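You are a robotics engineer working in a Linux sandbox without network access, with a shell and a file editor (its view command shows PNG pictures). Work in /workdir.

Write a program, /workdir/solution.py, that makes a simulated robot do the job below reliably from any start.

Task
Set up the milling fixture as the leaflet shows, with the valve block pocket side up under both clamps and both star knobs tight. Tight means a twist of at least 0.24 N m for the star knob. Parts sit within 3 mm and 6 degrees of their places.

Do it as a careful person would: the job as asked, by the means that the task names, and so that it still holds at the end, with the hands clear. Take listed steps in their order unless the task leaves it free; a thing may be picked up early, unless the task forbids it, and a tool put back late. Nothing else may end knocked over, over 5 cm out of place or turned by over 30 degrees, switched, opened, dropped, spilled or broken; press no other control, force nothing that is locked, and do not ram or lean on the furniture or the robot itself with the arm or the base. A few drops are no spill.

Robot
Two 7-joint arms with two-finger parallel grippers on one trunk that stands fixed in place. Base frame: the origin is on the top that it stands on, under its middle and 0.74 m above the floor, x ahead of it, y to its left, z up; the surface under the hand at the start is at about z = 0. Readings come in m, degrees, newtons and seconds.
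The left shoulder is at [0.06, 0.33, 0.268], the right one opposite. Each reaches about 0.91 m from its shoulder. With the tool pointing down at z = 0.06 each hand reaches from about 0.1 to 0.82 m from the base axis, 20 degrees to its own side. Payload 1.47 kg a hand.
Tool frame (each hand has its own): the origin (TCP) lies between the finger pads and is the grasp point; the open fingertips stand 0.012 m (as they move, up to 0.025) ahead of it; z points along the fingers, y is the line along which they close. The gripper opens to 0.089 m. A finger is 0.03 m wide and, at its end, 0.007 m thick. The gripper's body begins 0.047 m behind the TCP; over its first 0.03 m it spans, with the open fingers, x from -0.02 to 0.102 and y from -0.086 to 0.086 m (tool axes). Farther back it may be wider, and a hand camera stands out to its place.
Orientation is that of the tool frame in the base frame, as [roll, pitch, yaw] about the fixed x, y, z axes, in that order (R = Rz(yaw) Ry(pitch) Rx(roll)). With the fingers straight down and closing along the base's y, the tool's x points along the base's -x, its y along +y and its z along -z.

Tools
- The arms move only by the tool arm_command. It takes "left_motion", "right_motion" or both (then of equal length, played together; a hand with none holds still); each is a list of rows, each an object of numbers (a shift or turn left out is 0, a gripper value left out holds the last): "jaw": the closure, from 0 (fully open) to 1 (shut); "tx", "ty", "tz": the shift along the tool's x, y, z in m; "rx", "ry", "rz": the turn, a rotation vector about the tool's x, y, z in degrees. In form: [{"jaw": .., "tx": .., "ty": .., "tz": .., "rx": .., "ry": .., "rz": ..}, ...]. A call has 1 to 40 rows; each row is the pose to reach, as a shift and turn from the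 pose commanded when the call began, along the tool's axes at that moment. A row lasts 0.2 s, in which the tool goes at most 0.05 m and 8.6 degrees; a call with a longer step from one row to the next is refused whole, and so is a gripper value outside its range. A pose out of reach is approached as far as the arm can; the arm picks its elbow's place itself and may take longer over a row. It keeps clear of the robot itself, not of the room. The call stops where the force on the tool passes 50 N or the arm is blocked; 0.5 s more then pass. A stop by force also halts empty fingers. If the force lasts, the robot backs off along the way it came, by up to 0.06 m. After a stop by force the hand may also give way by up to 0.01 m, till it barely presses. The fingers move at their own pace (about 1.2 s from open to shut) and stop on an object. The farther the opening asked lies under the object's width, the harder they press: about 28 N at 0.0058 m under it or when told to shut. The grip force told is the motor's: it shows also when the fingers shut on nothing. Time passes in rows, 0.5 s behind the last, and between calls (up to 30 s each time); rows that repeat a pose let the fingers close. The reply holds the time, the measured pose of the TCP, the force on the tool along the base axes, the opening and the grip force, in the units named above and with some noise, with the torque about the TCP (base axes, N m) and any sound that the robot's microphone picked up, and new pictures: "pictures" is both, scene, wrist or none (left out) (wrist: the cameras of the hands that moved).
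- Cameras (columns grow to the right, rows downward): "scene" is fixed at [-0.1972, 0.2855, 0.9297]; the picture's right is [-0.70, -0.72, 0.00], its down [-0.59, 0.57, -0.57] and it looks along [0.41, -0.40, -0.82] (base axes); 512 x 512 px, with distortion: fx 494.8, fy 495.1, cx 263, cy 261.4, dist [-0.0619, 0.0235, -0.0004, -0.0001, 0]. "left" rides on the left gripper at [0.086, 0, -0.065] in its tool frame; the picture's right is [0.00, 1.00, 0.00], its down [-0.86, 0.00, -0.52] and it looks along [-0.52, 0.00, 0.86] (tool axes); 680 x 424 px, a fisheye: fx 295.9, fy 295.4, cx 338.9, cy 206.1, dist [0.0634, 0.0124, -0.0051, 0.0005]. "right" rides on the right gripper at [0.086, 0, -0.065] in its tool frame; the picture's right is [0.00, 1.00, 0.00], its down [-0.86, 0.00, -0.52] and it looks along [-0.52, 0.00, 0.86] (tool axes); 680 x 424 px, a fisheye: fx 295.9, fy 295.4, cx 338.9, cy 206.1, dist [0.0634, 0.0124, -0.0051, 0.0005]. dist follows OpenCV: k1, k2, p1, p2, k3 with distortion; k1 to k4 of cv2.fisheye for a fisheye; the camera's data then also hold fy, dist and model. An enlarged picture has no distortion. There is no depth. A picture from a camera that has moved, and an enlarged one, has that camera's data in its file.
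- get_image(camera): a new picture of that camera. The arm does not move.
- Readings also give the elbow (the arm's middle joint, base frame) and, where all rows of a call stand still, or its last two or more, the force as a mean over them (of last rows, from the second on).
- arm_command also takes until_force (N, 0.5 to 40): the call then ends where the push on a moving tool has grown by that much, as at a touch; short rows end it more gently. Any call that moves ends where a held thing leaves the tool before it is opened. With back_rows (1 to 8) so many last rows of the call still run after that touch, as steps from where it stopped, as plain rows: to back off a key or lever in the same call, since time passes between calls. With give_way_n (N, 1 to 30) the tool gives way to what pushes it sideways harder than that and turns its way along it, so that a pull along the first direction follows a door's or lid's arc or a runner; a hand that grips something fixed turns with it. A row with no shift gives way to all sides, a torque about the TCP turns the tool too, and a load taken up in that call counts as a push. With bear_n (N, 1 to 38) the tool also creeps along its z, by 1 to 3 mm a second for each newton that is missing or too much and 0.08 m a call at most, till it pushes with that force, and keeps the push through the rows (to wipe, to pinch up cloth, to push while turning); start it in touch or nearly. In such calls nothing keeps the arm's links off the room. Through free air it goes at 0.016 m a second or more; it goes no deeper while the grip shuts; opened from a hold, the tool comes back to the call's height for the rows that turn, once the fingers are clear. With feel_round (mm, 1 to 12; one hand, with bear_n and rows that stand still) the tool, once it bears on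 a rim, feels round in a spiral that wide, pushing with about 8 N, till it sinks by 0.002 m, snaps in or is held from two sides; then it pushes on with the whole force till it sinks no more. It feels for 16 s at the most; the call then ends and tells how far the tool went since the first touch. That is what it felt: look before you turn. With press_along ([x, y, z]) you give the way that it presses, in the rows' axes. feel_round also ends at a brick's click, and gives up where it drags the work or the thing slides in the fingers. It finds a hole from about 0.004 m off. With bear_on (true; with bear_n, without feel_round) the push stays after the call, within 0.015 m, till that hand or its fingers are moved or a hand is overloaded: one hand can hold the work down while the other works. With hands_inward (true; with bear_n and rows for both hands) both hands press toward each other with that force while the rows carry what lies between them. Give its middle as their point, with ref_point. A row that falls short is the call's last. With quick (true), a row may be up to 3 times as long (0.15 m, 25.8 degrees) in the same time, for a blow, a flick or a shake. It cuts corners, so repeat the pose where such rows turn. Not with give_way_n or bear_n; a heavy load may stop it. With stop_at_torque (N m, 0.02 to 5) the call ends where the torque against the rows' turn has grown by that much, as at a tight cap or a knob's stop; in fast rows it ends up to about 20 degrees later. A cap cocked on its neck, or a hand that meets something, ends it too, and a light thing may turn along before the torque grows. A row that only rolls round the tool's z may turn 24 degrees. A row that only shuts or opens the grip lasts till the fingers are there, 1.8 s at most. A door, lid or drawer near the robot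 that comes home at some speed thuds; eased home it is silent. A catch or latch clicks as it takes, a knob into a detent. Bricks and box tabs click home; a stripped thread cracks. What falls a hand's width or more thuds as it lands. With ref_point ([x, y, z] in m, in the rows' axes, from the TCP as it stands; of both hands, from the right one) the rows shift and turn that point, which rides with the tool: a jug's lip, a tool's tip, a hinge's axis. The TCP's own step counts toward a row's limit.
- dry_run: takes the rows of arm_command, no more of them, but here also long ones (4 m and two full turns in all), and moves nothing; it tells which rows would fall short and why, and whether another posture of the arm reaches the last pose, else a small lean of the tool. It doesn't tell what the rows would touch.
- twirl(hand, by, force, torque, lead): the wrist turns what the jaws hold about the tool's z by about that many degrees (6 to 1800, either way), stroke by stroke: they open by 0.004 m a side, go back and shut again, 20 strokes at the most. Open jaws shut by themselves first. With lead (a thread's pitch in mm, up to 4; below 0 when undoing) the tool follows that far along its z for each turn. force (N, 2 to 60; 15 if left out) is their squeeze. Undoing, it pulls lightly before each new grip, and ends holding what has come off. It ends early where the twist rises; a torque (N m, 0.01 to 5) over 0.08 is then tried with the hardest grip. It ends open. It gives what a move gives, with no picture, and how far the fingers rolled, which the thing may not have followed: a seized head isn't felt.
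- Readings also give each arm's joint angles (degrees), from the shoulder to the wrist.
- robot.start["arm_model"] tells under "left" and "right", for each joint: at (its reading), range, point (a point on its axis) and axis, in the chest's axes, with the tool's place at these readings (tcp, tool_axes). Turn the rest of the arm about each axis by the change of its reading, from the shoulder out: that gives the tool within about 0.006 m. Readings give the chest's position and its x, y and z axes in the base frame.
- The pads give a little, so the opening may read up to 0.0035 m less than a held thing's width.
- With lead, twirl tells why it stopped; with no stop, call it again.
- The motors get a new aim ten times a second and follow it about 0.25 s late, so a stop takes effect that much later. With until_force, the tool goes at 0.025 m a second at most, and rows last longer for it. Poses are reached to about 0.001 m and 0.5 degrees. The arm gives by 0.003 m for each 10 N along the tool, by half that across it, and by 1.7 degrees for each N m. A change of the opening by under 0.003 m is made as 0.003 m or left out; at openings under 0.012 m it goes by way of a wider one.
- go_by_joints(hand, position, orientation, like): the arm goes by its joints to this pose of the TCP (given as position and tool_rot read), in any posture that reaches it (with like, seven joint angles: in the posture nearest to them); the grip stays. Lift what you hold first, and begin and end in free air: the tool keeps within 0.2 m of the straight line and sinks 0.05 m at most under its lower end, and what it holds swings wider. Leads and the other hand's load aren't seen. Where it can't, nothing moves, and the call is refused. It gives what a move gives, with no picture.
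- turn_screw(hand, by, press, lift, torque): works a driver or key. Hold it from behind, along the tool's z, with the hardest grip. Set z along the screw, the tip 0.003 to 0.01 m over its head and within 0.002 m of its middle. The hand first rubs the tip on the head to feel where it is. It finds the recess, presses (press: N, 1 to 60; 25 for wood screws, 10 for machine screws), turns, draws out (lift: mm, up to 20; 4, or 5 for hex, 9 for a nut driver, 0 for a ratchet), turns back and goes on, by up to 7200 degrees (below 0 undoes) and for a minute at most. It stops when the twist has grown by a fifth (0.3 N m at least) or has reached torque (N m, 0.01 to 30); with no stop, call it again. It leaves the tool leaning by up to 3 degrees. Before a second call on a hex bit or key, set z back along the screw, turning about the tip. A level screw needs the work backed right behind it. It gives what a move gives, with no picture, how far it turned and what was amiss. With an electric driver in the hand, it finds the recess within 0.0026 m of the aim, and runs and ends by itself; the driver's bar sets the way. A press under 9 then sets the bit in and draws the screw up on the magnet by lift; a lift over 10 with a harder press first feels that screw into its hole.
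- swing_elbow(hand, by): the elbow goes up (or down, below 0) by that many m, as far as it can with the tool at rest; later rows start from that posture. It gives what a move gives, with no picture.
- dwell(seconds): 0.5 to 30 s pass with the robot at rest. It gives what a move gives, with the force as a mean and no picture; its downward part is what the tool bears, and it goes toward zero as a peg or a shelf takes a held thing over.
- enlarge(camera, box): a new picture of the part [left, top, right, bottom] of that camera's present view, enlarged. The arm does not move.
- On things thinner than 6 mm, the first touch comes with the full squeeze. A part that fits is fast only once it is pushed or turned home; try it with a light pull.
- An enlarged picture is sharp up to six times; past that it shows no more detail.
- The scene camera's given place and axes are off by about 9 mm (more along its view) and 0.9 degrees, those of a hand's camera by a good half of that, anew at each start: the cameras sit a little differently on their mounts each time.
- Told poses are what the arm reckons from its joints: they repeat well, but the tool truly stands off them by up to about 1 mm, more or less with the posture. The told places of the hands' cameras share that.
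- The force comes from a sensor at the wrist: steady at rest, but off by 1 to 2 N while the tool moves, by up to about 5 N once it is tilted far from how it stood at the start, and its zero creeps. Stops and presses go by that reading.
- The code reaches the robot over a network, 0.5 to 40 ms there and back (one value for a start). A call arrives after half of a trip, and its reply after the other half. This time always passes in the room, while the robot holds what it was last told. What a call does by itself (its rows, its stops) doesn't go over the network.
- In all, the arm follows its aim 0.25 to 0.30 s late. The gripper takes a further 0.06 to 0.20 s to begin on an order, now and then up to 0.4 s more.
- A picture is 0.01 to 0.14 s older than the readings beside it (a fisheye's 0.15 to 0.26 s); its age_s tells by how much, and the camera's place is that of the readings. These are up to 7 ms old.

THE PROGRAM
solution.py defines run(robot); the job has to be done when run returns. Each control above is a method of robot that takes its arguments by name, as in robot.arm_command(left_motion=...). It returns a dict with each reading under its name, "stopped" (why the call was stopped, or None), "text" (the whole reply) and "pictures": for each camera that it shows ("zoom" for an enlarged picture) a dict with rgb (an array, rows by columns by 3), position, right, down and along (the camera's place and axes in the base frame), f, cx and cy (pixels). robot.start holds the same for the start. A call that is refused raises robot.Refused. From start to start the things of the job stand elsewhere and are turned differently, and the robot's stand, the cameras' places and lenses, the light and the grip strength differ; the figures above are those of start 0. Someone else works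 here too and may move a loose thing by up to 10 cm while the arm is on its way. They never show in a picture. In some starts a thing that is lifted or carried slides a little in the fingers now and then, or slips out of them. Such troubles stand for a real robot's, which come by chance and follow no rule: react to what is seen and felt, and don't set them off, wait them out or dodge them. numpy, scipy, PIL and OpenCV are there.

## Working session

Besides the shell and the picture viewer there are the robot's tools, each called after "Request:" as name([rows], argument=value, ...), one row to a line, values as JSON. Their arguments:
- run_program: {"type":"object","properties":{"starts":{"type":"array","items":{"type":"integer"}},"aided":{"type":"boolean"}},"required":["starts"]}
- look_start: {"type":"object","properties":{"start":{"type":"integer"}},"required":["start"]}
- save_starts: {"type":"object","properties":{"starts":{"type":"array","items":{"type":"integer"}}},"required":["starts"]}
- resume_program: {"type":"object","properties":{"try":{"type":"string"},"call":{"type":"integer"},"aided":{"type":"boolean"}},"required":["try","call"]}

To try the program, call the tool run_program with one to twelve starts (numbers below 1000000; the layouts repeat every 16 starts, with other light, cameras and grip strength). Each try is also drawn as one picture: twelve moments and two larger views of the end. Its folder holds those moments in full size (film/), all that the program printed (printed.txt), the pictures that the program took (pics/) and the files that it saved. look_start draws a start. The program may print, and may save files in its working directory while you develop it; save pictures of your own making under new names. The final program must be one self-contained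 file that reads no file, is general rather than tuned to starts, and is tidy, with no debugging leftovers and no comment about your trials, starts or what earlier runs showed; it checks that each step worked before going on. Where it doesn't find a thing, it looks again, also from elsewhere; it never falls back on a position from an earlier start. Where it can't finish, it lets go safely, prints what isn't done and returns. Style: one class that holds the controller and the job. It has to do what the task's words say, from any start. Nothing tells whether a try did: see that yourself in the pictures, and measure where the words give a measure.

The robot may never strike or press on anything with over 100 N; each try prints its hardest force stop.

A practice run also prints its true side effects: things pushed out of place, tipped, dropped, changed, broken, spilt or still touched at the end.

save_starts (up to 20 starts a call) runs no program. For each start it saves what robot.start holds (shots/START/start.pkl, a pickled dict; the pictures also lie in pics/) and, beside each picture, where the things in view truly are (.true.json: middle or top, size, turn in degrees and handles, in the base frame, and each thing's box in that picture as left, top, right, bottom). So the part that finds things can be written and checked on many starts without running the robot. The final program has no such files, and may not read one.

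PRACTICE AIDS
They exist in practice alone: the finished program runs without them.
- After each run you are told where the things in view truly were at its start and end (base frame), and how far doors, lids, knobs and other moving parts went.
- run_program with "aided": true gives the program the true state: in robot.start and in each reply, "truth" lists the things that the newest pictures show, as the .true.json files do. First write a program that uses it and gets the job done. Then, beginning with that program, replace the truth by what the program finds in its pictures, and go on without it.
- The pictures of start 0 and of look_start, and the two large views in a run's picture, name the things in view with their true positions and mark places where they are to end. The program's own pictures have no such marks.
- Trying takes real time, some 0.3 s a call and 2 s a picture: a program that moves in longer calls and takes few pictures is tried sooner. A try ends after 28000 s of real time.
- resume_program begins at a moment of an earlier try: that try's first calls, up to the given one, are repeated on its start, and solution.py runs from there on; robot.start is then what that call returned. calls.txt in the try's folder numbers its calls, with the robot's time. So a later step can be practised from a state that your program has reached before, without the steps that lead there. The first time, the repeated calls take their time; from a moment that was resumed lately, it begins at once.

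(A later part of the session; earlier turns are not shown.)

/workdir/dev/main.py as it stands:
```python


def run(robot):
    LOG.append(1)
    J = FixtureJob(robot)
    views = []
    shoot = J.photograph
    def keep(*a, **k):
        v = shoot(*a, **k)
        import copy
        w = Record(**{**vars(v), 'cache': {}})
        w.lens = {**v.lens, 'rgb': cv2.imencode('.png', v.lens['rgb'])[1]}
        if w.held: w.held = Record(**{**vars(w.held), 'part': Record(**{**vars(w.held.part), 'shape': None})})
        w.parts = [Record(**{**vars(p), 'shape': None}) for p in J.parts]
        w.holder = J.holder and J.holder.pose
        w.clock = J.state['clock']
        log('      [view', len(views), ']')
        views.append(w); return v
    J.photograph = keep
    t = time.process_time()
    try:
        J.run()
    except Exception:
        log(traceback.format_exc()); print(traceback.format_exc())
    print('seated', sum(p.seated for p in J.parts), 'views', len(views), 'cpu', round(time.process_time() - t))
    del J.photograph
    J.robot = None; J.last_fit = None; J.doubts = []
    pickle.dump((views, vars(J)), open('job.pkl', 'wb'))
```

```bash
cd /workdir && ls -la . src dev && wc -l src/* && cat build.sh L && cat src/00_head.py src/10_init.py
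```

```text
.:
total 156
drwxr-xr-x 10 agent agent   4096 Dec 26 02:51 .
drwxr-xr-x 22 root  root    4096 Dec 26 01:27 ..
-rwxr-xr-x  1 agent agent    271 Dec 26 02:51 L
drwxr-xr-x  2 agent agent   4096 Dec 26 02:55 __pycache__
-rwxr-xr-x  1 agent agent    307 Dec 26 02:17 build.sh
drwxr-xr-x  2 agent agent   4096 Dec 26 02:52 dev
drwxr-xr-x  2 agent agent   4096 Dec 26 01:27 pics
drwxr-xr-x 33 agent agent   4096 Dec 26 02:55 runs
drwxr-xr-x 18 agent agent   4096 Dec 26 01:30 shots
-rw-r--r--  1 agent agent 102560 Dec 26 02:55 solution.py
drwxr-xr-x  2 agent agent   4096 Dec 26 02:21 src
drwxr-xr-x  3 agent agent   4096 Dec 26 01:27 start0
drwxr-xr-x  2 agent agent   4096 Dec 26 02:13 tmp

dev:
total 228
drwxr-xr-x  2 agent agent   4096 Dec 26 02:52 .
drwxr-xr-x 10 agent agent   4096 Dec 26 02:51 ..
-rw-r--r--  1 agent agent   1667 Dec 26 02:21 dbg.py
-rw-r--r--  1 agent agent    428 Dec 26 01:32 e1.py
-rw-r--r--  1 agent agent   1323 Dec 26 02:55 e10.py
-rw-r--r--  1 agent agent   1162 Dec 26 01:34 e2.py
-rw-r--r--  1 agent agent   1484 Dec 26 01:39 e3.py
-rw-r--r--  1 agent agent   1889 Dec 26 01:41 e4.py
-rw-r--r--  1 agent agent   1490 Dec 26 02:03 e5.py
-rw-r--r--  1 agent agent    513 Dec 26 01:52 e6.py
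-rw-r--r--  1 agent agent    844 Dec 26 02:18 e7.py
-rw-r--r--  1 agent agent   1823 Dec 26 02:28 e8.py
-rw-r--r--  1 agent agent   2597 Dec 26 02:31 e9.py
-rw-r--r--  1 agent agent   1325 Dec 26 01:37 geo.py
-rw-r--r--  1 agent agent 101237 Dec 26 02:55 job.py
-rw-r--r--  1 agent agent   2874 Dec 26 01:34 lib.py
-rw-r--r--  1 agent agent   1047 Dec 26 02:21 main.py
-rw-r--r--  1 agent agent    972 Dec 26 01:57 mont.py
-rw-r--r--  1 agent agent    889 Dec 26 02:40 post.py
-rw-r--r--  1 agent agent    575 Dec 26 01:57 t1.py
-rw-r--r--  1 agent agent   1622 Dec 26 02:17 t10.py
-rw-r--r--  1 agent agent    617 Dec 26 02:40 t11.py
-rw-r--r--  1 agent agent    452 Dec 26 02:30 t12.py
-rw-r--r--  1 agent agent    186 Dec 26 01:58 t2.py
-rw-r--r--  1 agent agent    700 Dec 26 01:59 t3.py
-rw-r--r--  1 agent agent    834 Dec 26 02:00 t4.py
-rw-r--r--  1 agent agent    481 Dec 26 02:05 t5.py
-rw-r--r--  1 agent agent   1311 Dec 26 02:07 t6.py
-rw-r--r--  1 agent agent   1614 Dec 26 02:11 t7.py
-rw-r--r--  1 agent agent    784 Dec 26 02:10 t8.py
-rw-r--r--  1 agent agent    677 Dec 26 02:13 t9.py
-rw-r--r--  1 agent agent    633 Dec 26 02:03 truth.py
-rw-r--r--  1 agent agent   2026 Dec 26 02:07 viz.py

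src:
total 136
drwxr-xr-x  2 agent agent  4096 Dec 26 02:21 .
drwxr-xr-x 10 agent agent  4096 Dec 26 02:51 ..
-rw-r--r--  1 agent agent 15459 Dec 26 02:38 00_head.py
-rw-r--r--  1 agent agent  2387 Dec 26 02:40 10_init.py
-rw-r--r--  1 agent agent 13675 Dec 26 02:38 20_motion.py
-rw-r--r--  1 agent agent  4274 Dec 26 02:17 30_camera.py
-rw-r--r--  1 agent agent 12766 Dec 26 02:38 35_edges.py
-rw-r--r--  1 agent agent  7332 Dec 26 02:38 40_furniture.py
-rw-r--r--  1 agent agent  9168 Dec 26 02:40 42_parts.py
-rw-r--r--  1 agent agent  8923 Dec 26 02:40 45_survey.py
-rw-r--r--  1 agent agent 12551 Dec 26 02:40 50_plan.py
-rw-r--r--  1 agent agent 10951 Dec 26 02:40 60_handle.py
-rw-r--r--  1 agent agent  2084 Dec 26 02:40 70_job.py
-rw-r--r--  1 agent agent    46 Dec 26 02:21 99_run.py
  324 src/00_head.py
   54 src/10_init.py
  246 src/20_motion.py
   72 src/30_camera.py
  204 src/35_edges.py
  118 src/40_furniture.py
  131 src/42_parts.py
  158 src/45_survey.py
  201 src/50_plan.py
  192 src/60_handle.py
   39 src/70_job.py
    4 src/99_run.py
 1743 total
#!/bin/bash
# build.sh final -> clean solution.py ; build.sh devfile -> with logging
cd /workdir
cat src/[0-8]*.py dev/dbg.py > dev/job.py
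if [ "$1" = final ]; then cat src/[0-9]*.py | grep -v '#dbg' > solution.py; else cat dev/job.py "${@:-dev/main.py}" > solution.py; fi
python3 -m py_compile solution.py
#!/bin/bash
# L run_start [from-pattern] : handling part of a log
grep -v 'guess\|\[view\|\[snap\|^found\|  blob\|^tile\|^inspect' runs/$1/log.txt | sed -n "/${2:-.}/,\$p" | sed 's/stopped in row/row/; s/ hand): the force on the tool change[^(]*/) /' | cut -c1-${W:-230}
"""Sets up the milling fixture as its leaflet shows.

The hand cameras are calibrated on the hole pattern of the base plate, and every thing is found by
fitting the edges of its model to the pictures.  Each part is then picked, measured in the hand, lowered
onto its seat under force control and checked.  A part that lies the wrong way up, or where no grasp
suits its seat, is first put down again on a free spot.  Lengths are in m, angles in degrees.
"""
from types import SimpleNamespace as Record

import cv2
import numpy as np
from scipy.optimize import least_squares
from scipy.spatial.transform import Rotation

MM = 0.001
HANDS = ("left", "right")
UP = np.array([0.0, 0.0, 1.0])


# ---------------------------------------------------------------------------------------------- poses

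def pose(position=(0, 0, 0), yaw=0.0, tilt=0.0):
    """A 4 x 4 pose: tilted about its y, turned about the vertical, then shifted."""
    a, b = np.radians(yaw), np.radians(tilt)
    ca, sa, cb, sb = np.cos(a), np.sin(a), np.cos(b), np.sin(b)
    return np.array([[ca * cb, -sa, ca * sb, position[0]], [sa * cb, ca, sa * sb, position[1]],
                     [-sb, 0.0, cb, position[2]], [0.0, 0.0, 0.0, 1.0]])


def twist(values):
    """The pose made of a shift (first three values) and a rotation vector in radians."""
    result = np.eye(4)
    result[:3, :3] = Rotation.from_rotvec(values[3:]).as_matrix()
    result[:3, 3] = values[:3]
    return result


def untwist(frame):
    return np.r_[frame[:3, 3], Rotation.from_matrix(frame[:3, :3]).as_rotvec()]


def inverse(frame):
    result = np.eye(4)
    result[:3, :3] = frame[:3, :3].T
    result[:3, 3] = -frame[:3, :3].T @ frame[:3, 3]
    return result


def apply(frame, points):
    return np.asarray(points) @ frame[:3, :3].T + frame[:3, 3]


def shifted(frame, shift):
    result = frame.copy()
    result[:3, 3] += shift
    return result


def backed(tool, way):
    """A tool pose drawn back along its fingers."""
    return shifted(tool, -way * tool[:3, 2])


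def tool_pose(position, yaw, lean=0.0):
    """Fingers down with the camera on the side `yaw`; a positive lean raises the camera's side."""
    return pose(position, yaw) @ np.diag([1.0, -1.0, -1.0, 1.0]) @ pose(tilt=lean)


def yaw_and_lean(tool):
    yaw = np.degrees(np.arctan2(tool[0, 1], -tool[1, 1]))
    return yaw, np.degrees(np.arctan2(tool[2, 0], -tool[2, 2]))


def heading(vector):
    return np.degrees(np.arctan2(vector[1], vector[0]))


def wrap(angle):
    return (angle + 180.0) % 360.0 - 180.0


def norm(vectors):
    return np.linalg.norm(vectors, axis=-1)


def unit(vectors):
    return vectors / (norm(vectors)[..., None] + 1e-12)


# --------------------------------------------------------------------------------------------- shapes
# Shapes are written in mm.  A loft is a stack of rings; a solid is a rounded box, for clearance and sight.

def ring(radius, height, at=(0, 0), lobes=0.0):
    angle = np.linspace(0, 2 * np.pi, 48, endpoint=False)
    radius = radius - lobes * np.cos(6 * angle)
    return np.c_[at[0] + radius * np.sin(angle), at[1] - radius * np.cos(angle), np.full(48, height)]


def lathe(*profile, at=(0, 0)):
    return np.array([ring(radius, height, at) for radius, height in profile])


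def bore(x, y, radius, top):
    """The mouth of a hole, out to the edge of its chamfer."""
    return lathe((radius + 1, top), (radius, top), (radius - 1, top - 1), at=(x, y))


def through_bore(x, y, radius, top):
    return [bore(x, y, radius, top), (bore(x, y, radius, top) * (1, 1, -1) + (0, 0, top))[::-1]]


def prism(outline, bottom, top, chamfer):
    outline = np.array(outline, float)
    inset = outline * (1 - chamfer / np.abs(outline).max(0))
    layers = ((inset / 9, bottom), (inset, bottom), (outline, bottom + chamfer), (outline, top - chamfer),
              (inset, top), (inset / 9, top))
    return np.array([np.c_[xy, np.full(len(xy), height)] for xy, height in layers])


def rounded(half_x, half_y, radius):
    return [(sx * (half_x - radius) + radius * np.cos(a), sy * (half_y - radius) + radius * np.sin(a))
            for k, (sx, sy) in enumerate(((1, 1), (-1, 1), (-1, -1), (1, -1)))
            for a in (k + np.linspace(0, 1, 5)) * np.pi / 2]


def cylinder(radius, bottom, top, at=(0, 0)):
    return at[0], at[1], 0, 0, radius, bottom, top


def box(half_x, half_y, bottom, top, at=(0, 0), radius=0):
    return at[0], at[1], half_x - radius, half_y - radius, radius, bottom, top


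def shape(lofts, solids, spacing=1.5):
    """Samples every edge of the lofts, with its direction and the normals of the two faces at it."""
    edges = []
    for rings in lofts:
        ahead = np.roll(rings, -1, 1)
        faces = unit(np.cross(ahead[:-1] - rings[1:], ahead[1:] - rings[:-1]))
        for group in ((rings[1:-1], ahead[1:-1], faces[:-1], faces[1:]),
                      (rings[:-1], rings[1:], np.roll(faces, 1, 1), faces)):
            edges.append(np.stack(group, 2).reshape(-1, 4, 3))
    edges = np.concatenate(edges or [np.zeros((0, 4, 3))])
    edges = edges[(edges[:, 2] * edges[:, 3]).sum(1) < 0.9999]
    length = norm(edges[:, 1] - edges[:, 0])
    count = np.ceil(length / spacing).astype(int)
    index = np.repeat(np.arange(len(edges)), count)
    share = (np.arange(len(index)) - (np.cumsum(count) - count)[index] + 0.5) / count[index]
    start, end, one, other = edges[index].transpose(1, 0, 2)
    solids = np.array(solids, float) * MM
    corners = [np.concatenate([ring(r, z, (x + sx * hx, y + sy * hy))[::4] for z in (z0, z1)
                               for sx, sy in ((1, 1), (-1, 1), (-1, -1), (1, -1))])
               for x, y, hx, hy, r, z0, z1 in solids]
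    corners = [np.unique(points.round(5), axis=0) for points in corners]
    hull = np.concatenate(corners)
    return Record(points=(start + share[:, None] * (end - start)) * MM, tangents=unit(end - start),
                  one=one, other=other, sharp=(one * other).sum(1) < 0.85, length=(length / count)[index],
                  solids=solids, corners=corners, hull=hull, middle=(hull.min(0) + hull.max(0)) / 2,
                  reach=norm(hull.max(0) - hull.min(0)) / 2)


def distance(solids, points):
    """Signed distance from points (in the solids' frame) to the nearest of the solids."""
    result = np.inf
    for x, y, half_x, half_y, radius, bottom, top in solids:
        a, b = np.abs(points[..., 0] - x) - half_x, np.abs(points[..., 1] - y) - half_y
        flat = np.hypot(np.maximum(a, 0), np.maximum(b, 0)) + np.minimum(np.maximum(a, b), 0) - radius
        tall = np.maximum(bottom - points[..., 2], points[..., 2] - top)
        result = np.minimum(result, np.hypot(np.maximum(flat, 0), np.maximum(tall, 0))
                            + np.minimum(np.maximum(flat, tall), 0))
    return result


def pin_shape(radius):
    return shape([lathe((0.1, 0), (radius - 1.2, 0), (radius, 1.2), (radius, 44.8), (radius - 1.2, 46), (0.1, 46))],
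                 [cylinder(radius, 0, 46)])


PLATE_TOP = 30
PLATE_HOLES = ((0, -56, 6), (54, 18, 6), (54, -18, 6), (-54, 0, 6), (-26, 12, 5.2), (24, 12, 7.3),
               (116, 0, 6), (-116, 0, 6))
PLATE_SCREWS = ((122, 58), (122, -58), (-122, 58), (-122, -58))
PLATE_MARKS = np.array([(x, y, PLATE_TOP, r) for x, y, r in PLATE_HOLES] + [(x, y, PLATE_TOP + 1, 6.3) for x, y in PLATE_SCREWS]) * MM
STUDS = ((84, 0), (-84, 0))
STUD_TOP = 92.5
HOLDER_TOP = 20
PEG_TOP = 29
HOLDER_FLOOR = 6
HOLDER_PEGS = ((-78, 58), (-26, 58))
HOLDER_HOLES = tuple((x, y) for y in (0, -58) for x in (-78, -26, 26, 78))
SPIGOT = ((0.1, 0), (4, 0), (5, 1), (5, 13))
SPHERE = tuple((9 * np.sin(a), 46 - 9 * np.cos(a)) for a in np.linspace(0.46, 3.13, 13))

SHAPES = {
    "plate": shape([prism(rounded(140, 75, 8), 8, PLATE_TOP, 1)]
                   + [np.r_[bore(x, y, r, PLATE_TOP), [ring(r - 1, PLATE_TOP - 2, (x, y))]] for x, y, r in PLATE_HOLES]
                   + [lathe((4, PLATE_TOP), (4, STUD_TOP - 1), (3, STUD_TOP), (0.1, STUD_TOP), at=at) for at in STUDS],
                   [box(140, 75, 0, PLATE_TOP, radius=8)] + [cylinder(4, PLATE_TOP, STUD_TOP, at) for at in STUDS]
                   + [cylinder(6.5, PLATE_TOP, PLATE_TOP + 4, at) for at in PLATE_SCREWS], 4),
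    "holder": shape([prism(rounded(103, 83, 6), 0, HOLDER_TOP, 1)]
                    + [bore(x, y, 5.9, HOLDER_TOP) for x, y in HOLDER_HOLES],
                    [box(103, 83, 0, HOLDER_TOP, radius=6)] + [cylinder(7.5, 0, PEG_TOP, at) for at in HOLDER_PEGS], 4),
    "leaflet": shape([prism([(0, -210), (297, -210), (297, 210), (0, 210)], -1, 0, 0.01)],
                     [box(152, 212, -50, 0, at=(146, 0)), box(8, 212, -10, 7), box(85, 212, -120, 0, at=(145, 0)),
                      box(35, 212, -170, 0, at=(115, 0))], 6),
    "button": shape([lathe(*SPIGOT, (7.5, 13), (8, 13.5), (8, 24), (7, 25), (0.1, 25))],
                    [cylinder(5, 0, 13), cylinder(8, 13, 25)]),
    "thick pin": pin_shape(6),
    "thin pin": pin_shape(4),
    "post": shape([lathe(*SPIGOT, (9.5, 13), (10, 13.5), (10, 48.3), (9.3, 49), (4, 49), (4, 54.5), (2.5, 56),
                         (0.1, 56))], [cylinder(5, 0, 13), cylinder(10, 13, 49), cylinder(4, 49, 56)]),
    "ball": shape([lathe(*SPIGOT, (8.5, 13), (9, 13.5), (9, 25), (7, 27), (4, 27), *SPHERE)],
                  [cylinder(5, 0, 13), cylinder(9, 13, 26), cylinder(4, 26, 40), cylinder(6, 39, 55),
                   cylinder(9, 43, 49)]),
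    "washer": shape([lathe((4.3, 3), (4.3, 1), (5.3, 0), (11.2, 0), (12, 0.8), (12, 5.2), (11.2, 6), (5.3, 6),
                           (4.3, 5), (4.3, 3))], [cylinder(12, 0, 6)]),
    "knob": shape([np.array([ring(0.1, 0), ring(4.5, 0), ring(8.5, 0), ring(9, 0.5), ring(9, 14),
                             ring(16.5, 14, lobes=2), ring(18, 15.5, lobes=2), ring(18, 26.5, lobes=2),
                             ring(16.5, 28, lobes=2), ring(0.1, 28)])],
                  [cylinder(9, 0, 14), cylinder(17.5, 14, 28)]),
    "clamp": shape([prism([(38, -7), (38, 7), (24, 14), (-38, 14), (-38, -14), (24, -14)], 0, 12, 0.6),
                    *through_bore(-26, 0, 5.3, 12), *through_bore(6, 0, 5.3, 12)],
                   [box(32, 14, 0, 12, at=(-6, 0)), box(38, 7, 0, 12)], 2),
    "block": shape([prism(rounded(65, 28, 3), 0, 24, 0.8), bore(0, -9, 14, 24), *through_bore(24, 12, 7.3, 24),
                    *through_bore(-26, 12, 5.3, 24)], [box(65, 28, 0, 24, radius=3)], 3),
    "column": shape([], [cylinder(64, 0, 12), cylinder(56, 0, 215), cylinder(66, 205, 335)]),
    **{f"parked {hand}": shape([], [box(66, 95, 205, 500, at=(0, 38 * side), radius=40),
                                    box(330, 100, 400, 720, at=(250, 0), radius=60)])
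       for hand, side in zip(HANDS, (-1, 1))},
    "mast": shape([], [cylinder(51, 0, 65), cylinder(44, 65, 120), box(85, 30, 100, 145, at=(-32, 0)),
                       box(45, 22, 145, 700, at=(-45, 0))]),
}

# The tilts at which each part comes to rest, and the angle after which it repeats about its own axis.
RESTS = {"button": (0, 90, 180), "thick pin": (0, 90), "thin pin": (0, 90), "post": (0, 90, 180), "ball": (0, 90),
         "washer": (0,), "knob": (0, 61, 90, 180), "clamp": (0,), "block": (0, 180)}
PERIODS = {"knob": 60, "clamp": 360, "block": 360}


# The job: the parts in the leaflet's order.  A seat has its pose on the plate (mm, yaw), and the depth
# over which the part slides into it.
SEATS = (("button", (54, 18, 17), 0, 13), ("button", (54, -18, 17), 0, 13), ("button", (-54, 0, 17), 0, 13),
         ("thick pin", (24, 12, 16), 0, 14), ("thin pin", (-26, 12, 16), 0, 14), ("block", (0, 0, 42), 0, 20),
         ("post", (116, 0, 17), 0, 13), ("post", (-116, 0, 17), 0, 13),
         ("clamp", (90, 0, 66), 180, STUD_TOP - 66), ("clamp", (-90, 0, 66), 0, STUD_TOP - 66),
         ("washer", (84, 0, 78), 0, STUD_TOP - 78), ("washer", (-84, 0, 78), 0, STUD_TOP - 78),
         ("knob", (84, 0, 84), 0, STUD_TOP - 84), ("knob", (-84, 0, 84), 0, STUD_TOP - 84), ("ball", (0, -56, 17), 0, 13))


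def grip(width, xs, zs, frame=np.eye(4), cost=0.0):
    """A way to take a part: the fingers close along the y of a frame in it, on the given lines and heights (mm)."""
    return Record(width=width * MM, frame=frame, cost=cost, touch=np.array([(x, 0, z) for x in xs for z in zs]) * MM)


def end_grips(length):
    return [grip(length, (-2, 0, 2), range(-2, 3), pose((0, 0, length * MM / 2), tilt=tilt) @ pose(tilt=-90) @ pose(yaw=90), 2.5)
            for tilt in (0, 180)]


GRIPS = {
    "button": [grip(16, [0], range(14, 25))] + end_grips(25),
    "thick pin": [grip(12, [0], range(2, 45))] + end_grips(46),
    "thin pin": [grip(8, [0], range(2, 45))] + end_grips(46),
    "post": [grip(20, [0], range(14, 49))] + end_grips(56),
    "ball": [grip(18, [0], [*range(14, 26), 45, 46, 47])] + end_grips(55),
    "washer": [grip(24, [0], range(1, 6))],
    "knob": [grip(35.2, (-9, 9), range(16, 27))],
    "clamp": [grip(28, range(-37, 24, 4), range(1, 12), pose(yaw=0)), grip(28, range(-23, 38, 4), range(1, 12), pose(yaw=180))]
             + [grip(76, (-6, 0, 6), range(1, 12), pose(yaw=yaw), 2.0) for yaw in (90, -90)],
    "block": [grip(56, range(-60, 61, 5), range(1, 24, 2), pose(yaw=yaw)) for yaw in (0, 180)],
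}


def resting(kind, place, yaw, tilt):
    """The pose of a part that rests with its middle over a place."""
    frame = pose(yaw=yaw, tilt=tilt) @ pose(yaw=30 if kind == "knob" and tilt % 180 else 0)
    model = SHAPES[kind]
    return shifted(frame, np.asarray(place) - np.r_[apply(frame, model.middle)[:2], apply(frame, model.hull)[:, 2].min()])


def middle(thing):
    return apply(thing.pose, thing.shape.middle)


def overlap(one, other):
    """How deep two things reach into each other."""
    return -min(distance(b.shape.solids, apply(inverse(b.pose) @ a.pose, np.r_[a.shape.hull, a.shape.points[::7], [a.shape.middle]])).min()
                for a, b in ((one, other), (other, one)))


# The gripper: fingertip travel, and the boxes (x, y and z ranges in the tool frame, mm) that make up the hand.
FULL_GAP = 0.089
PAD_HALF_WIDTH = 0.015
PAD_LENGTH = 0.040
HAND_BOXES = (((-26, 32), (-50, 50), (-80, -46)), ((-38, 38), (-50, 50), (-170, -80)),
              ((-60, -30), (-18, 18), (-122, -78)), ((70, 108), (-18, 18), (-100, -64)),
              ((30, 75), (-10, 10), (-128, -84)), ((-46, 46), (-46, 46), (-300, -170)))


def fingertip(gap):
    """How far the fingertips stand ahead of the TCP at an opening."""
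    return np.sqrt(0.055 ** 2 - (gap / 2 - 0.009) ** 2) - 0.0297


def finger_boxes(gap):
    tip, inner = fingertip(gap) / MM, gap / 2 / MM
    boxes = (((-15, 15), (inner, inner + 7), (tip - 9, tip)), ((-15, 15), (inner, inner + 12.5), (tip - 40, tip - 9)),
             ((-15, 15), (inner, inner + 17), (tip - 55, tip - 40)),
             ((-9, 9), (inner + 10, inner + 34), (tip - 75, tip - 50)),
             ((-9, 9), (inner + 20, min(inner + 51, 86)), (tip - 90, tip - 60)))
    return [(x, (side * y[0], side * y[1]), z) for x, y, z in boxes for side in (1, -1)]


def box_points(ranges, spacing=1e3):
    """Points on the faces of a box given in mm; only its corners unless a spacing is given."""
    axes = [np.linspace(a, b, int(np.ceil(abs(b - a) / spacing)) + 1) for a, b in ranges]
    grid = np.stack(np.meshgrid(*axes, indexing="ij"), -1)
    outer = np.ones(grid.shape[:3], bool)
    outer[1:-1, 1:-1, 1:-1] = False
    return grid[outer] * MM



LINK_BALL = 0.07 * unit(box_points(((-1, 1),) * 3, 1))
# Joint angles that are comfortable, and those beyond which no pose is planned.
EASY_JOINTS = np.array([[-100.0, -55, -1, 50, -70, 35, -125], [100, 60, 1, 155, 70, 130, 125]])
SAFE_JOINTS = np.array([[-160.0, -105, -2, 30, -125, 8, -168], [160, 100, 2, 177, 125, 170, 168]])
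BENCH_HALF_WIDTH = 0.82
FINGER_HEIGHTS = np.array([1.2, 4, 8, 14, 22, 32]) * MM
TRAVEL_ROOM = 0.025
HOVER = 0.018
PULL_OUT = 0.028
PARK_AZIMUTH = 120
RAY_STEPS = np.array([2, 4, 6.5, 9, 12, 16, 20, 25, 30, 36, 43, 51, 60, 70]) * MM
EDGE_TRUST = 0.2
LENS_FIELD = np.radians(61)
LEAFLET_SLOPE = 62
# Views of the plate for calibration: where along it to aim, from how far, and at what slant.
CALIBRATION_VIEWS = ((0, 0.40, 0), (0.08, 0.30, 25), (-0.08, 0.30, 25), (-0.07, 0.26, 5), (0.07, 0.26, 5),
                     (0, 0.36, 25), (0, 0.32, 10), (0, 0.44, 15))

Unfinished = RuntimeError
Slipped = InterruptedError


class FixtureJob:
    """The controller of the two arms, and the job that they do."""

    def __init__(self, robot):
        self.robot = robot
        self.state = start = robot.start
        self.arms = start["arm_model"]
        self.chest = pose(start["chest position"])
        self.chest[:3, :3] = np.array(start["chest axes"]).T
        self.bases = {hand: apply(self.chest, self.arms[hand]["point"][0]) * (1, 1, 0) for hand in HANDS}
        self.lenses = {hand: start["pictures"][hand] for hand in HANDS}
        self.mounts = {hand: inverse(self.tool(hand)) @ self.told_camera(self.lenses[hand]) for hand in HANDS}
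        self.mount_errors = {hand: np.eye(4) for hand in HANDS}
        self.calibrated = set()
        self.hand_clouds = {}
        self.parked = set()
        self.held = None
        self.wall = 0.70
        self.fixed = [self.thing("mast", np.eye(4))] + [self.thing("column", pose(base)) for base in self.bases.values()]
        self.parked_arms = {hand: self.thing(f"parked {hand}", pose(base, PARK_AZIMUTH * np.sign(base[1])))
                            for hand, base in self.bases.items()}
        self.plate = self.holder = self.leaflet = None
        self.plates = {}
        self.bench_colours = {}
        self.parts = []
        self.doubts = []
        self.failures = []
        self.phantoms = []

    @staticmethod
    def thing(kind, frame):
        return Record(kind=kind, shape=SHAPES[kind], pose=frame, seated=False, stowed=False, merit=0.0)
```

```bash
cd /workdir && cat src/20_motion.py src/30_camera.py
```

```text
    # ------------------------------------------------------------------------------------ arm model

    def chain(self, hand, angles):
        """Tool poses, joint points and joint axes for a batch of joint angles."""
        model = self.arms[hand]
        frames = np.tile(self.chest, (len(angles), 1, 1))
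        points, axes = [], []
        for k, (point, axis) in enumerate(zip(np.array(model["point"]), unit(np.array(model["axis"])))):
            points.append(frames[:, :3, :3] @ point + frames[:, :3, 3])
            axes.append(frames[:, :3, :3] @ axis)
            step = np.tile(np.eye(4), (len(angles), 1, 1))
            step[:, :3, :3] = Rotation.from_rotvec(np.radians(angles[:, k] - model["at"][k])[:, None] * axis).as_matrix()
            step[:, :3, 3] = point - step[:, :3, :3] @ point
            frames = frames @ step
        tool = pose(model["tcp"])
        tool[:3, :3] = np.array(model["tool_axes"]).T
        return frames @ tool, np.stack(points, 1), np.stack(axes, 1)

    def joint_signs(self, hand):
        """Which way the first and the last joint turn a downward tool about the vertical."""
        axes = self.chain(hand, np.array([[0.0, 0, 0, 100, 0, 80, 0]]))[2][0]
        return np.sign(axes[0, 2]), np.sign(axes[6, 2])

    def postures(self, hand, tools):
        """Elbow-up joint angles for tool poses, and how awkward each is (infinite if out of reach)."""
        tools = np.asarray(tools)
        first, last = self.joint_signs(hand)
        azimuth = heading((tools[:, :3, 3] - 0.2 * tools[:, :3, 2] - self.bases[hand]).T)
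        yaw = np.degrees(np.arctan2(tools[:, 0, 1], -tools[:, 1, 1]))
        angles = np.tile([0.0, -10, 0, 115, 0, 75, 0], (len(tools), 1))
        angles[:, 0], angles[:, 6] = first * azimuth, last * wrap(yaw - azimuth)
        free = [0, 1, 3, 4, 5, 6]
        for _ in range(25):
            frames, points, axes = self.chain(hand, angles)
            turn = Rotation.from_matrix(tools[:, :3, :3] @ frames[:, :3, :3].transpose(0, 2, 1)).as_rotvec()
            error = np.c_[tools[:, :3, 3] - frames[:, :3, 3], 0.2 * turn]
            slope = np.concatenate([np.cross(axes, frames[:, None, :3, 3] - points), 0.2 * axes], 2)[:, free]
            step = np.linalg.solve(slope @ slope.transpose(0, 2, 1) + 2e-4 * np.eye(6), slope @ error[..., None])[..., 0]
            angles[:, free] += np.degrees(step / np.maximum(1, np.abs(step).max(1, keepdims=True) / 0.35))
        angles[:, 6] = wrap(angles[:, 6])
        outside = np.maximum(EASY_JOINTS[0] - angles, angles - EASY_JOINTS[1]).clip(0)
        share = outside / np.where(angles < EASY_JOINTS[0], EASY_JOINTS[0] - SAFE_JOINTS[0], SAFE_JOINTS[1] - EASY_JOINTS[1])
        cost = 3 * (share ** 2).sum(1) + (np.abs(angles[:, [4, 6]]) / 180).sum(1) * 0.3
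        cost[(share.max(1) > 1) | (norm(error) > 2 * MM)] = np.inf
        return angles, cost

    # ------------------------------------------------------------------------------------ clearance

    def things(self):
        """Everything known to stand about, without what a hand holds."""
        held = self.held.part if self.held else None
        return [thing for thing in self.fixed + [self.plate, self.holder, self.leaflet] + self.parts
                if thing is not None and thing is not held]

    def hand_points(self, gap):
        """Points on the fingers, and on the rest of the hand, in the tool frame."""
        key = round(gap, 3)
        if key not in self.hand_clouds:
            boxes = finger_boxes(key)
            self.hand_clouds[key] = (np.concatenate([box_points(b, 6) for b in boxes[:4]]),
                                     np.concatenate([box_points(b, 12) for b in boxes[4:]]
                                                    + [box_points(b, 20) for b in HAND_BOXES]))
        return self.hand_clouds[key]

    def room(self, hand, points, ignore=(), table=True):
        """For each set of points (n x m x 3), the least distance to the table, the wall and the things."""
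        points = np.asarray(points)
        result = self.wall - points[..., 0].max(1)
        if table:
            result = np.minimum(result, points[..., 2].min(1))
        low, high = points.min(1), points.max(1)
        for thing in self.things() + [self.parked_arms[HANDS[hand == "left"]]]:
            if any(thing is other for other in ignore):
                continue
            hull = apply(thing.pose, thing.shape.hull)
            apart = norm(np.maximum(hull.min(0) - high, low - hull.max(0)).clip(0))
            near = apart < np.minimum(result, 0.06)
            if near.any():
                gaps = distance(thing.shape.solids, apply(inverse(thing.pose), points[near])).min(1)
                result[near] = np.minimum(result[near], gaps)
        return result

    def clearance(self, hand, tools, gap, ignore=(), table=True):
        """The room round the fingers and round the rest of the hand at each tool pose."""
        tools = np.asarray(tools)
        return [self.room(hand, cloud @ tools[:, :3, :3].transpose(0, 2, 1) + tools[:, None, :3, 3], ignore, table or k == 1)
                for k, cloud in enumerate(self.hand_points(gap))]

    # --------------------------------------------------------------------------------------- motion

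    def tool(self, hand):
        frame = pose(self.state[hand + "_position"])
        frame[:3, :3] = Rotation.from_euler("xyz", self.state[hand + "_tool_rot"], degrees=True).as_matrix()
        return frame

    def gap(self, hand):
        return self.state[hand + "_finger_gap"]

    def command(self, hand, rows, **options):
        """One arm command; tells why it stopped early, if it did."""
        self.state = self.robot.arm_command(**{hand + "_motion": rows}, **options)
        if self.state["stopped"] and "as much as was asked" not in self.state["stopped"]: log('    STOP', self.state["clock"], self.state["stopped"], self.tool(hand))  #dbg
        return self.state["stopped"]

    def set_gap(self, hand, gap):
        self.command(hand, [{"jaw": float(np.clip(1 - gap / FULL_GAP, 0, 1))}])

    @staticmethod
    def rows(start, tools):
        steps = [untwist(inverse(start) @ tool) for tool in tools]
        return [dict(zip(("tx", "ty", "tz", "rx", "ry", "rz"), map(float, np.r_[s[:3], np.degrees(s[3:])]))) for s in steps]

    @staticmethod
    def spaced(tools, stride, turn=7.5):
        """Poses along a path, no farther apart than a stride or a turn."""
        tools = list(tools)
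        steps = [untwist(inverse(a) @ b) for a, b in zip(tools, tools[1:])]
        marks = np.cumsum([0] + [max(norm(s[:3]) / stride, np.degrees(norm(s[3:])) / turn) + 1e-6 for s in steps])
        places = np.interp(np.linspace(0, marks[-1], int(np.ceil(marks[-1])) + 1)[1:], marks, np.arange(len(marks)))
        index = np.minimum(places.astype(int), len(steps) - 1)
        return [tools[k] @ twist(steps[k] * (place - k)) for k, place in zip(index, places)]

    def follow(self, hand, tools, stride=0.04, **options):
        """Moves along a path of tool poses; tells why it stopped early, if it did."""
        path = self.spaced([self.tool(hand)] + list(tools), stride)
        while path:
            start = self.tool(hand)
            path = self.spaced([start] + path, 1.15 * stride, 8.3) if len(path) > 1 else self.spaced([start] + path, stride)
            turns = [np.degrees(norm(untwist(inverse(start) @ tool)[3:])) for tool in path[:38]]
            count = next((k for k, turn in enumerate(turns) if turn > 170), len(turns))
            stopped = self.command(hand, self.rows(start, path[:count]), **options)
            self.check_hold(hand)
            if stopped:
                return stopped
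            if count < len(path) and not self.arrived(hand, path[count - 1], 0.02, 5):
                return "out of reach"
            path = path[count:]
        return None

    def arrived(self, hand, tool, shift=2 * MM, turn=1.0):
        error = untwist(inverse(self.tool(hand)) @ tool)
        return norm(error[:3]) < shift and np.degrees(norm(error[3:])) < turn

    def move(self, hand, tool, stride=0.04, exact=False):
        """A straight move through free air; true if the tool got there."""
        stopped = self.follow(hand, [tool], stride)
        if not stopped and not self.arrived(hand, tool, 0.4 * MM if exact else 2 * MM):
            stopped = self.follow(hand, [tool], stride)
        return not stopped and self.arrived(hand, tool)

    def route(self, hand, goal):
        """The lowest clear way to a goal: out to a first pose, by the joints to a second, and in."""
        start, angles = self.tool(hand), np.array(self.state[hand + "_joint angles"])
        cloud = np.concatenate(self.hand_points(self.gap(hand)))
        if self.held:
            cloud = np.r_[cloud, apply(self.held.in_hand, self.held.part.shape.hull)]

        def room(tools):
            tools = np.asarray(tools)
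            return self.room(hand, cloud @ tools[:, :3, :3].transpose(0, 2, 1) + tools[:, None, :3, 3]).min()

        def drawn_back(tool, height, inward):
            rise = max(0, height - tool[2, 3])
            if inward is None:
                return backed(tool, rise / max(-tool[2, 2], 0.6))
            radial = (tool[:3, 3] - self.bases[hand]) * (1, 1, 0)
            return shifted(tool, UP * rise - unit(radial) * np.clip(norm(radial) - 0.35, 0, inward))

        ends = [(drawn_back(start, height, first), drawn_back(goal, height, second))
                for height in min(start[2, 3], goal[2, 3]) + np.array([0, 0.015, 0.03, 0.05, 0.08, 0.12, 0.17, 0.23, 0.3])
                for first, second in ((0, 0), (None, 0), (0, None), (0.07, 0.07), (0.16, 0.16))]
        targets, costs = self.postures(hand, [tool for pair in ends for tool in pair])
        wanted = min(TRAVEL_ROOM, room([start, goal]) - 2 * MM)
        best = (min(wanted, 3 * MM), None)
        for k, (first, second) in enumerate(ends):
            target = targets[2 * k + 1]
            if np.isinf(costs[2 * k + 1]) or (np.isinf(costs[2 * k]) and not np.allclose(first, start)):
                continue
            share = np.linspace(0, 1, 3 + int(np.abs(target - angles).max() / 4))[:, None]
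            way = self.chain(hand, angles + share * (target - angles))[0]
            way[:, :3, 3] += (1 - share) * (first[:3, 3] - way[0, :3, 3]) + share * (second[:3, 3] - way[-1, :3, 3])
            least = room(self.spaced([start] + list(way) + [goal], 0.02, 10))
            if least > best[0]:
                best = (least, Record(first=first, way=list(way[1:-1]) + [second], angles=target))
            if least >= wanted:
                break
        return best[1]

    def by_joints(self, hand, tool, angles):
        turn = Rotation.from_matrix(tool[:3, :3]).as_euler("xyz", degrees=True)
        try:
            self.state = self.robot.go_by_joints(hand=hand, position=tool[:3, 3].tolist(), orientation=turn.tolist(),
                                                 like=angles.tolist())
        except self.robot.Refused as e:  #dbg
            log('    REFUSED', e)  #dbg
            return False  #dbg
        except self.robot.Refused:
            return False
        if self.state["stopped"]: log('    STOP J', self.state["clock"], self.state["stopped"], self.tool(hand))  #dbg
        self.check_hold(hand)
        return True

    def swing(self, hand, goal):
        """Takes a hand to a pose in free air; true if it got there."""
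        stride = 0.025 if self.held else 0.04
        for _ in range(4):
            route = self.route(hand, goal)
            if route is None:
                log('    NO ROUTE', hand, self.tool(hand), goal)  #dbg
                return False
            change = np.abs(route.angles - self.state[hand + "_joint angles"])
            if change[[0, 2]].max() < 22:
                self.follow(hand, [route.first] + route.way + [goal], stride)
            elif not self.arrived(hand, route.first, 0.008, 3):
                if not self.move(hand, route.first, stride):
                    return False
                continue
            elif not self.by_joints(hand, route.way[-1], route.angles):
                self.follow(hand, route.way, stride)
                self.by_joints(hand, self.tool(hand), self.postures(hand, [self.tool(hand)])[0][0])
            if self.arrived(hand, route.way[-1], 0.01, 3) and not self.arrived(hand, goal):
                self.follow(hand, [goal], stride)
            if self.arrived(hand, goal, 3 * MM, 2):
                return True
            if self.arrived(hand, route.first, 0.01, 3):
                break
        log('    NOT THERE', hand, self.tool(hand), goal, self.state[hand + "_joint angles"], self.state["text"].split("chest axes")[-1][60:300])  #dbg
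        return False

    def travel(self, hand, goal):
        """Like swing, with the other arm parked first."""
        other = HANDS[hand == "left"]
        if other not in self.parked:
            self.park(other)
        self.parked.discard(hand)
        return self.swing(hand, goal)

    def park(self, hand):
        """Swings an arm out to its own side, in steps that its joints can take in one go."""
        side = np.sign(self.bases[hand][1])
        wrist = np.clip(self.joint_signs(hand)[1] * self.state[hand + "_joint angles"][6], -110, 110)
        for azimuth in (-30, 45, PARK_AZIMUTH):
            if azimuth == PARK_AZIMUTH or side * heading(self.tool(hand)[:3, 3] - self.bases[hand]) < azimuth - 45:
                place = self.bases[hand] + apply(pose(yaw=side * azimuth), (0.38, 0, 0.34))
                self.swing(hand, tool_pose(place, side * azimuth + wrist))
        self.parked.add(hand)
    # -------------------------------------------------------------------------------------- cameras

    @staticmethod
    def told_camera(picture):
        frame = pose(picture["position"])
        frame[:3, :3] = Rotation.from_matrix(np.array([picture["right"], picture["down"], picture["along"]]).T).as_matrix()
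        return frame

    def camera(self, view):
        return view.told @ self.mount_errors[view.hand]

    @staticmethod
    def pixels(lens, points):
        """Projects points given in the camera's frame."""
        if lens.get("model") == "fisheye":
            aside = norm(points[..., :2]) + 1e-12
            angle = np.arctan2(aside, points[..., 2])
            scale = angle * np.polyval(np.r_[lens["dist"][::-1], 1], angle ** 2) / aside
        else:
            scale = 1 / np.maximum(points[..., 2], 1e-3)
        return points[..., :2] * scale[..., None] * (lens["f"], lens.get("fy", lens["f"])) + (lens["cx"], lens["cy"])

    def project(self, view, points):
        return self.pixels(view.lens, apply(inverse(self.camera(view)), points))

    def on_level(self, view, pixels, height):
        """Where the rays through pixels of an enlarged picture meet a level plane."""
        camera, lens = self.camera(view), view.lens
        flat = (np.asarray(pixels, float) - (lens["cx"], lens["cy"])) / lens["f"]
        rays = np.concatenate([flat, np.ones(flat.shape[:-1] + (1,))], -1) @ camera[:3, :3].T
        return camera[:3, 3] + rays * ((height - camera[2, 3]) / np.minimum(rays[..., 2:], -0.05))

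    def photograph(self, hand, points=None):
        """A picture from a hand: enlarged round the given points, else the camera's whole view."""
        self.state = self.robot.dwell(seconds=0.5)
        if points is None:
            lens = self.robot.get_image(camera=hand)["pictures"][hand]
        else:
            camera = self.tool(hand) @ self.mounts[hand] @ self.mount_errors[hand]
            seen = self.pixels(self.lenses[hand], apply(inverse(camera), points))
            size = np.array(self.lenses[hand]["rgb"].shape[1::-1])
            half = np.clip(np.ptp(seen, axis=0).max() / 2, 55, 170)
            centre = np.clip((seen.min(0) + seen.max(0)) / 2, half, size - half)
            window = [int(v) for v in np.r_[centre - half, centre + half]]
            lens = self.robot.enlarge(camera=hand, box=window)["pictures"]["zoom"]
        return Record(hand=hand, lens=lens, told=self.told_camera(lens), tool=self.tool(hand), gap=self.gap(hand),
                      held=self.held and Record(**vars(self.held)), cache={},
                      joints={side: np.array(self.state[side + "_joint angles"]) for side in HANDS})

    def viewpoints(self, target, span, slant=0, hands=HANDS, lowest=0.0):
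        """Reachable tool poses that look at a target from a distance, best first; `slant` is from the vertical."""
        found = []
        for hand in hands:
            tools, costs = [], []
            for lean in (31, 20, 10, 0, -10, -20):
                for yaw in range(0, 360, 15):
                    camera = tool_pose((0, 0, 0), yaw, lean) @ self.mounts[hand]
                    sight = camera[:3, :3] @ unit(np.array([0, -0.1, 1]))
                    tools.append(tool_pose(target - span * sight - camera[:3, 3], yaw, lean))
                    costs.append(abs(np.degrees(np.arccos(-sight[2])) - slant) / 15)
            tools = np.array(tools)
            costs = costs + self.postures(hand, tools)[1] + 0.5 * (hand in self.parked)
            costs += 0.4 * np.abs(wrap(np.array([yaw_and_lean(t)[0] for t in tools]) - yaw_and_lean(self.tool(hand))[0])) / 180
            good = np.flatnonzero(np.isfinite(costs) & (tools[:, 2, 3] >= lowest))
            if len(good):
                room = np.minimum(*self.clearance(hand, tools[good], FULL_GAP))
                eyes = (tools[good] @ self.mounts[hand])[:, None, :3, 3]
                sights = target + UP * 0.006 + unit(eyes - target) * np.geomspace(0.006, 0.8 * span, 14)[:, None]
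                costs[good] += 2 * (self.room(hand, sights, self.parts, table=False) < 0)
                found += [Record(hand=hand, tool=tools[k], cost=costs[k]) for k in good[room > TRAVEL_ROOM]]
        return sorted(found, key=lambda viewpoint: viewpoint.cost)
```

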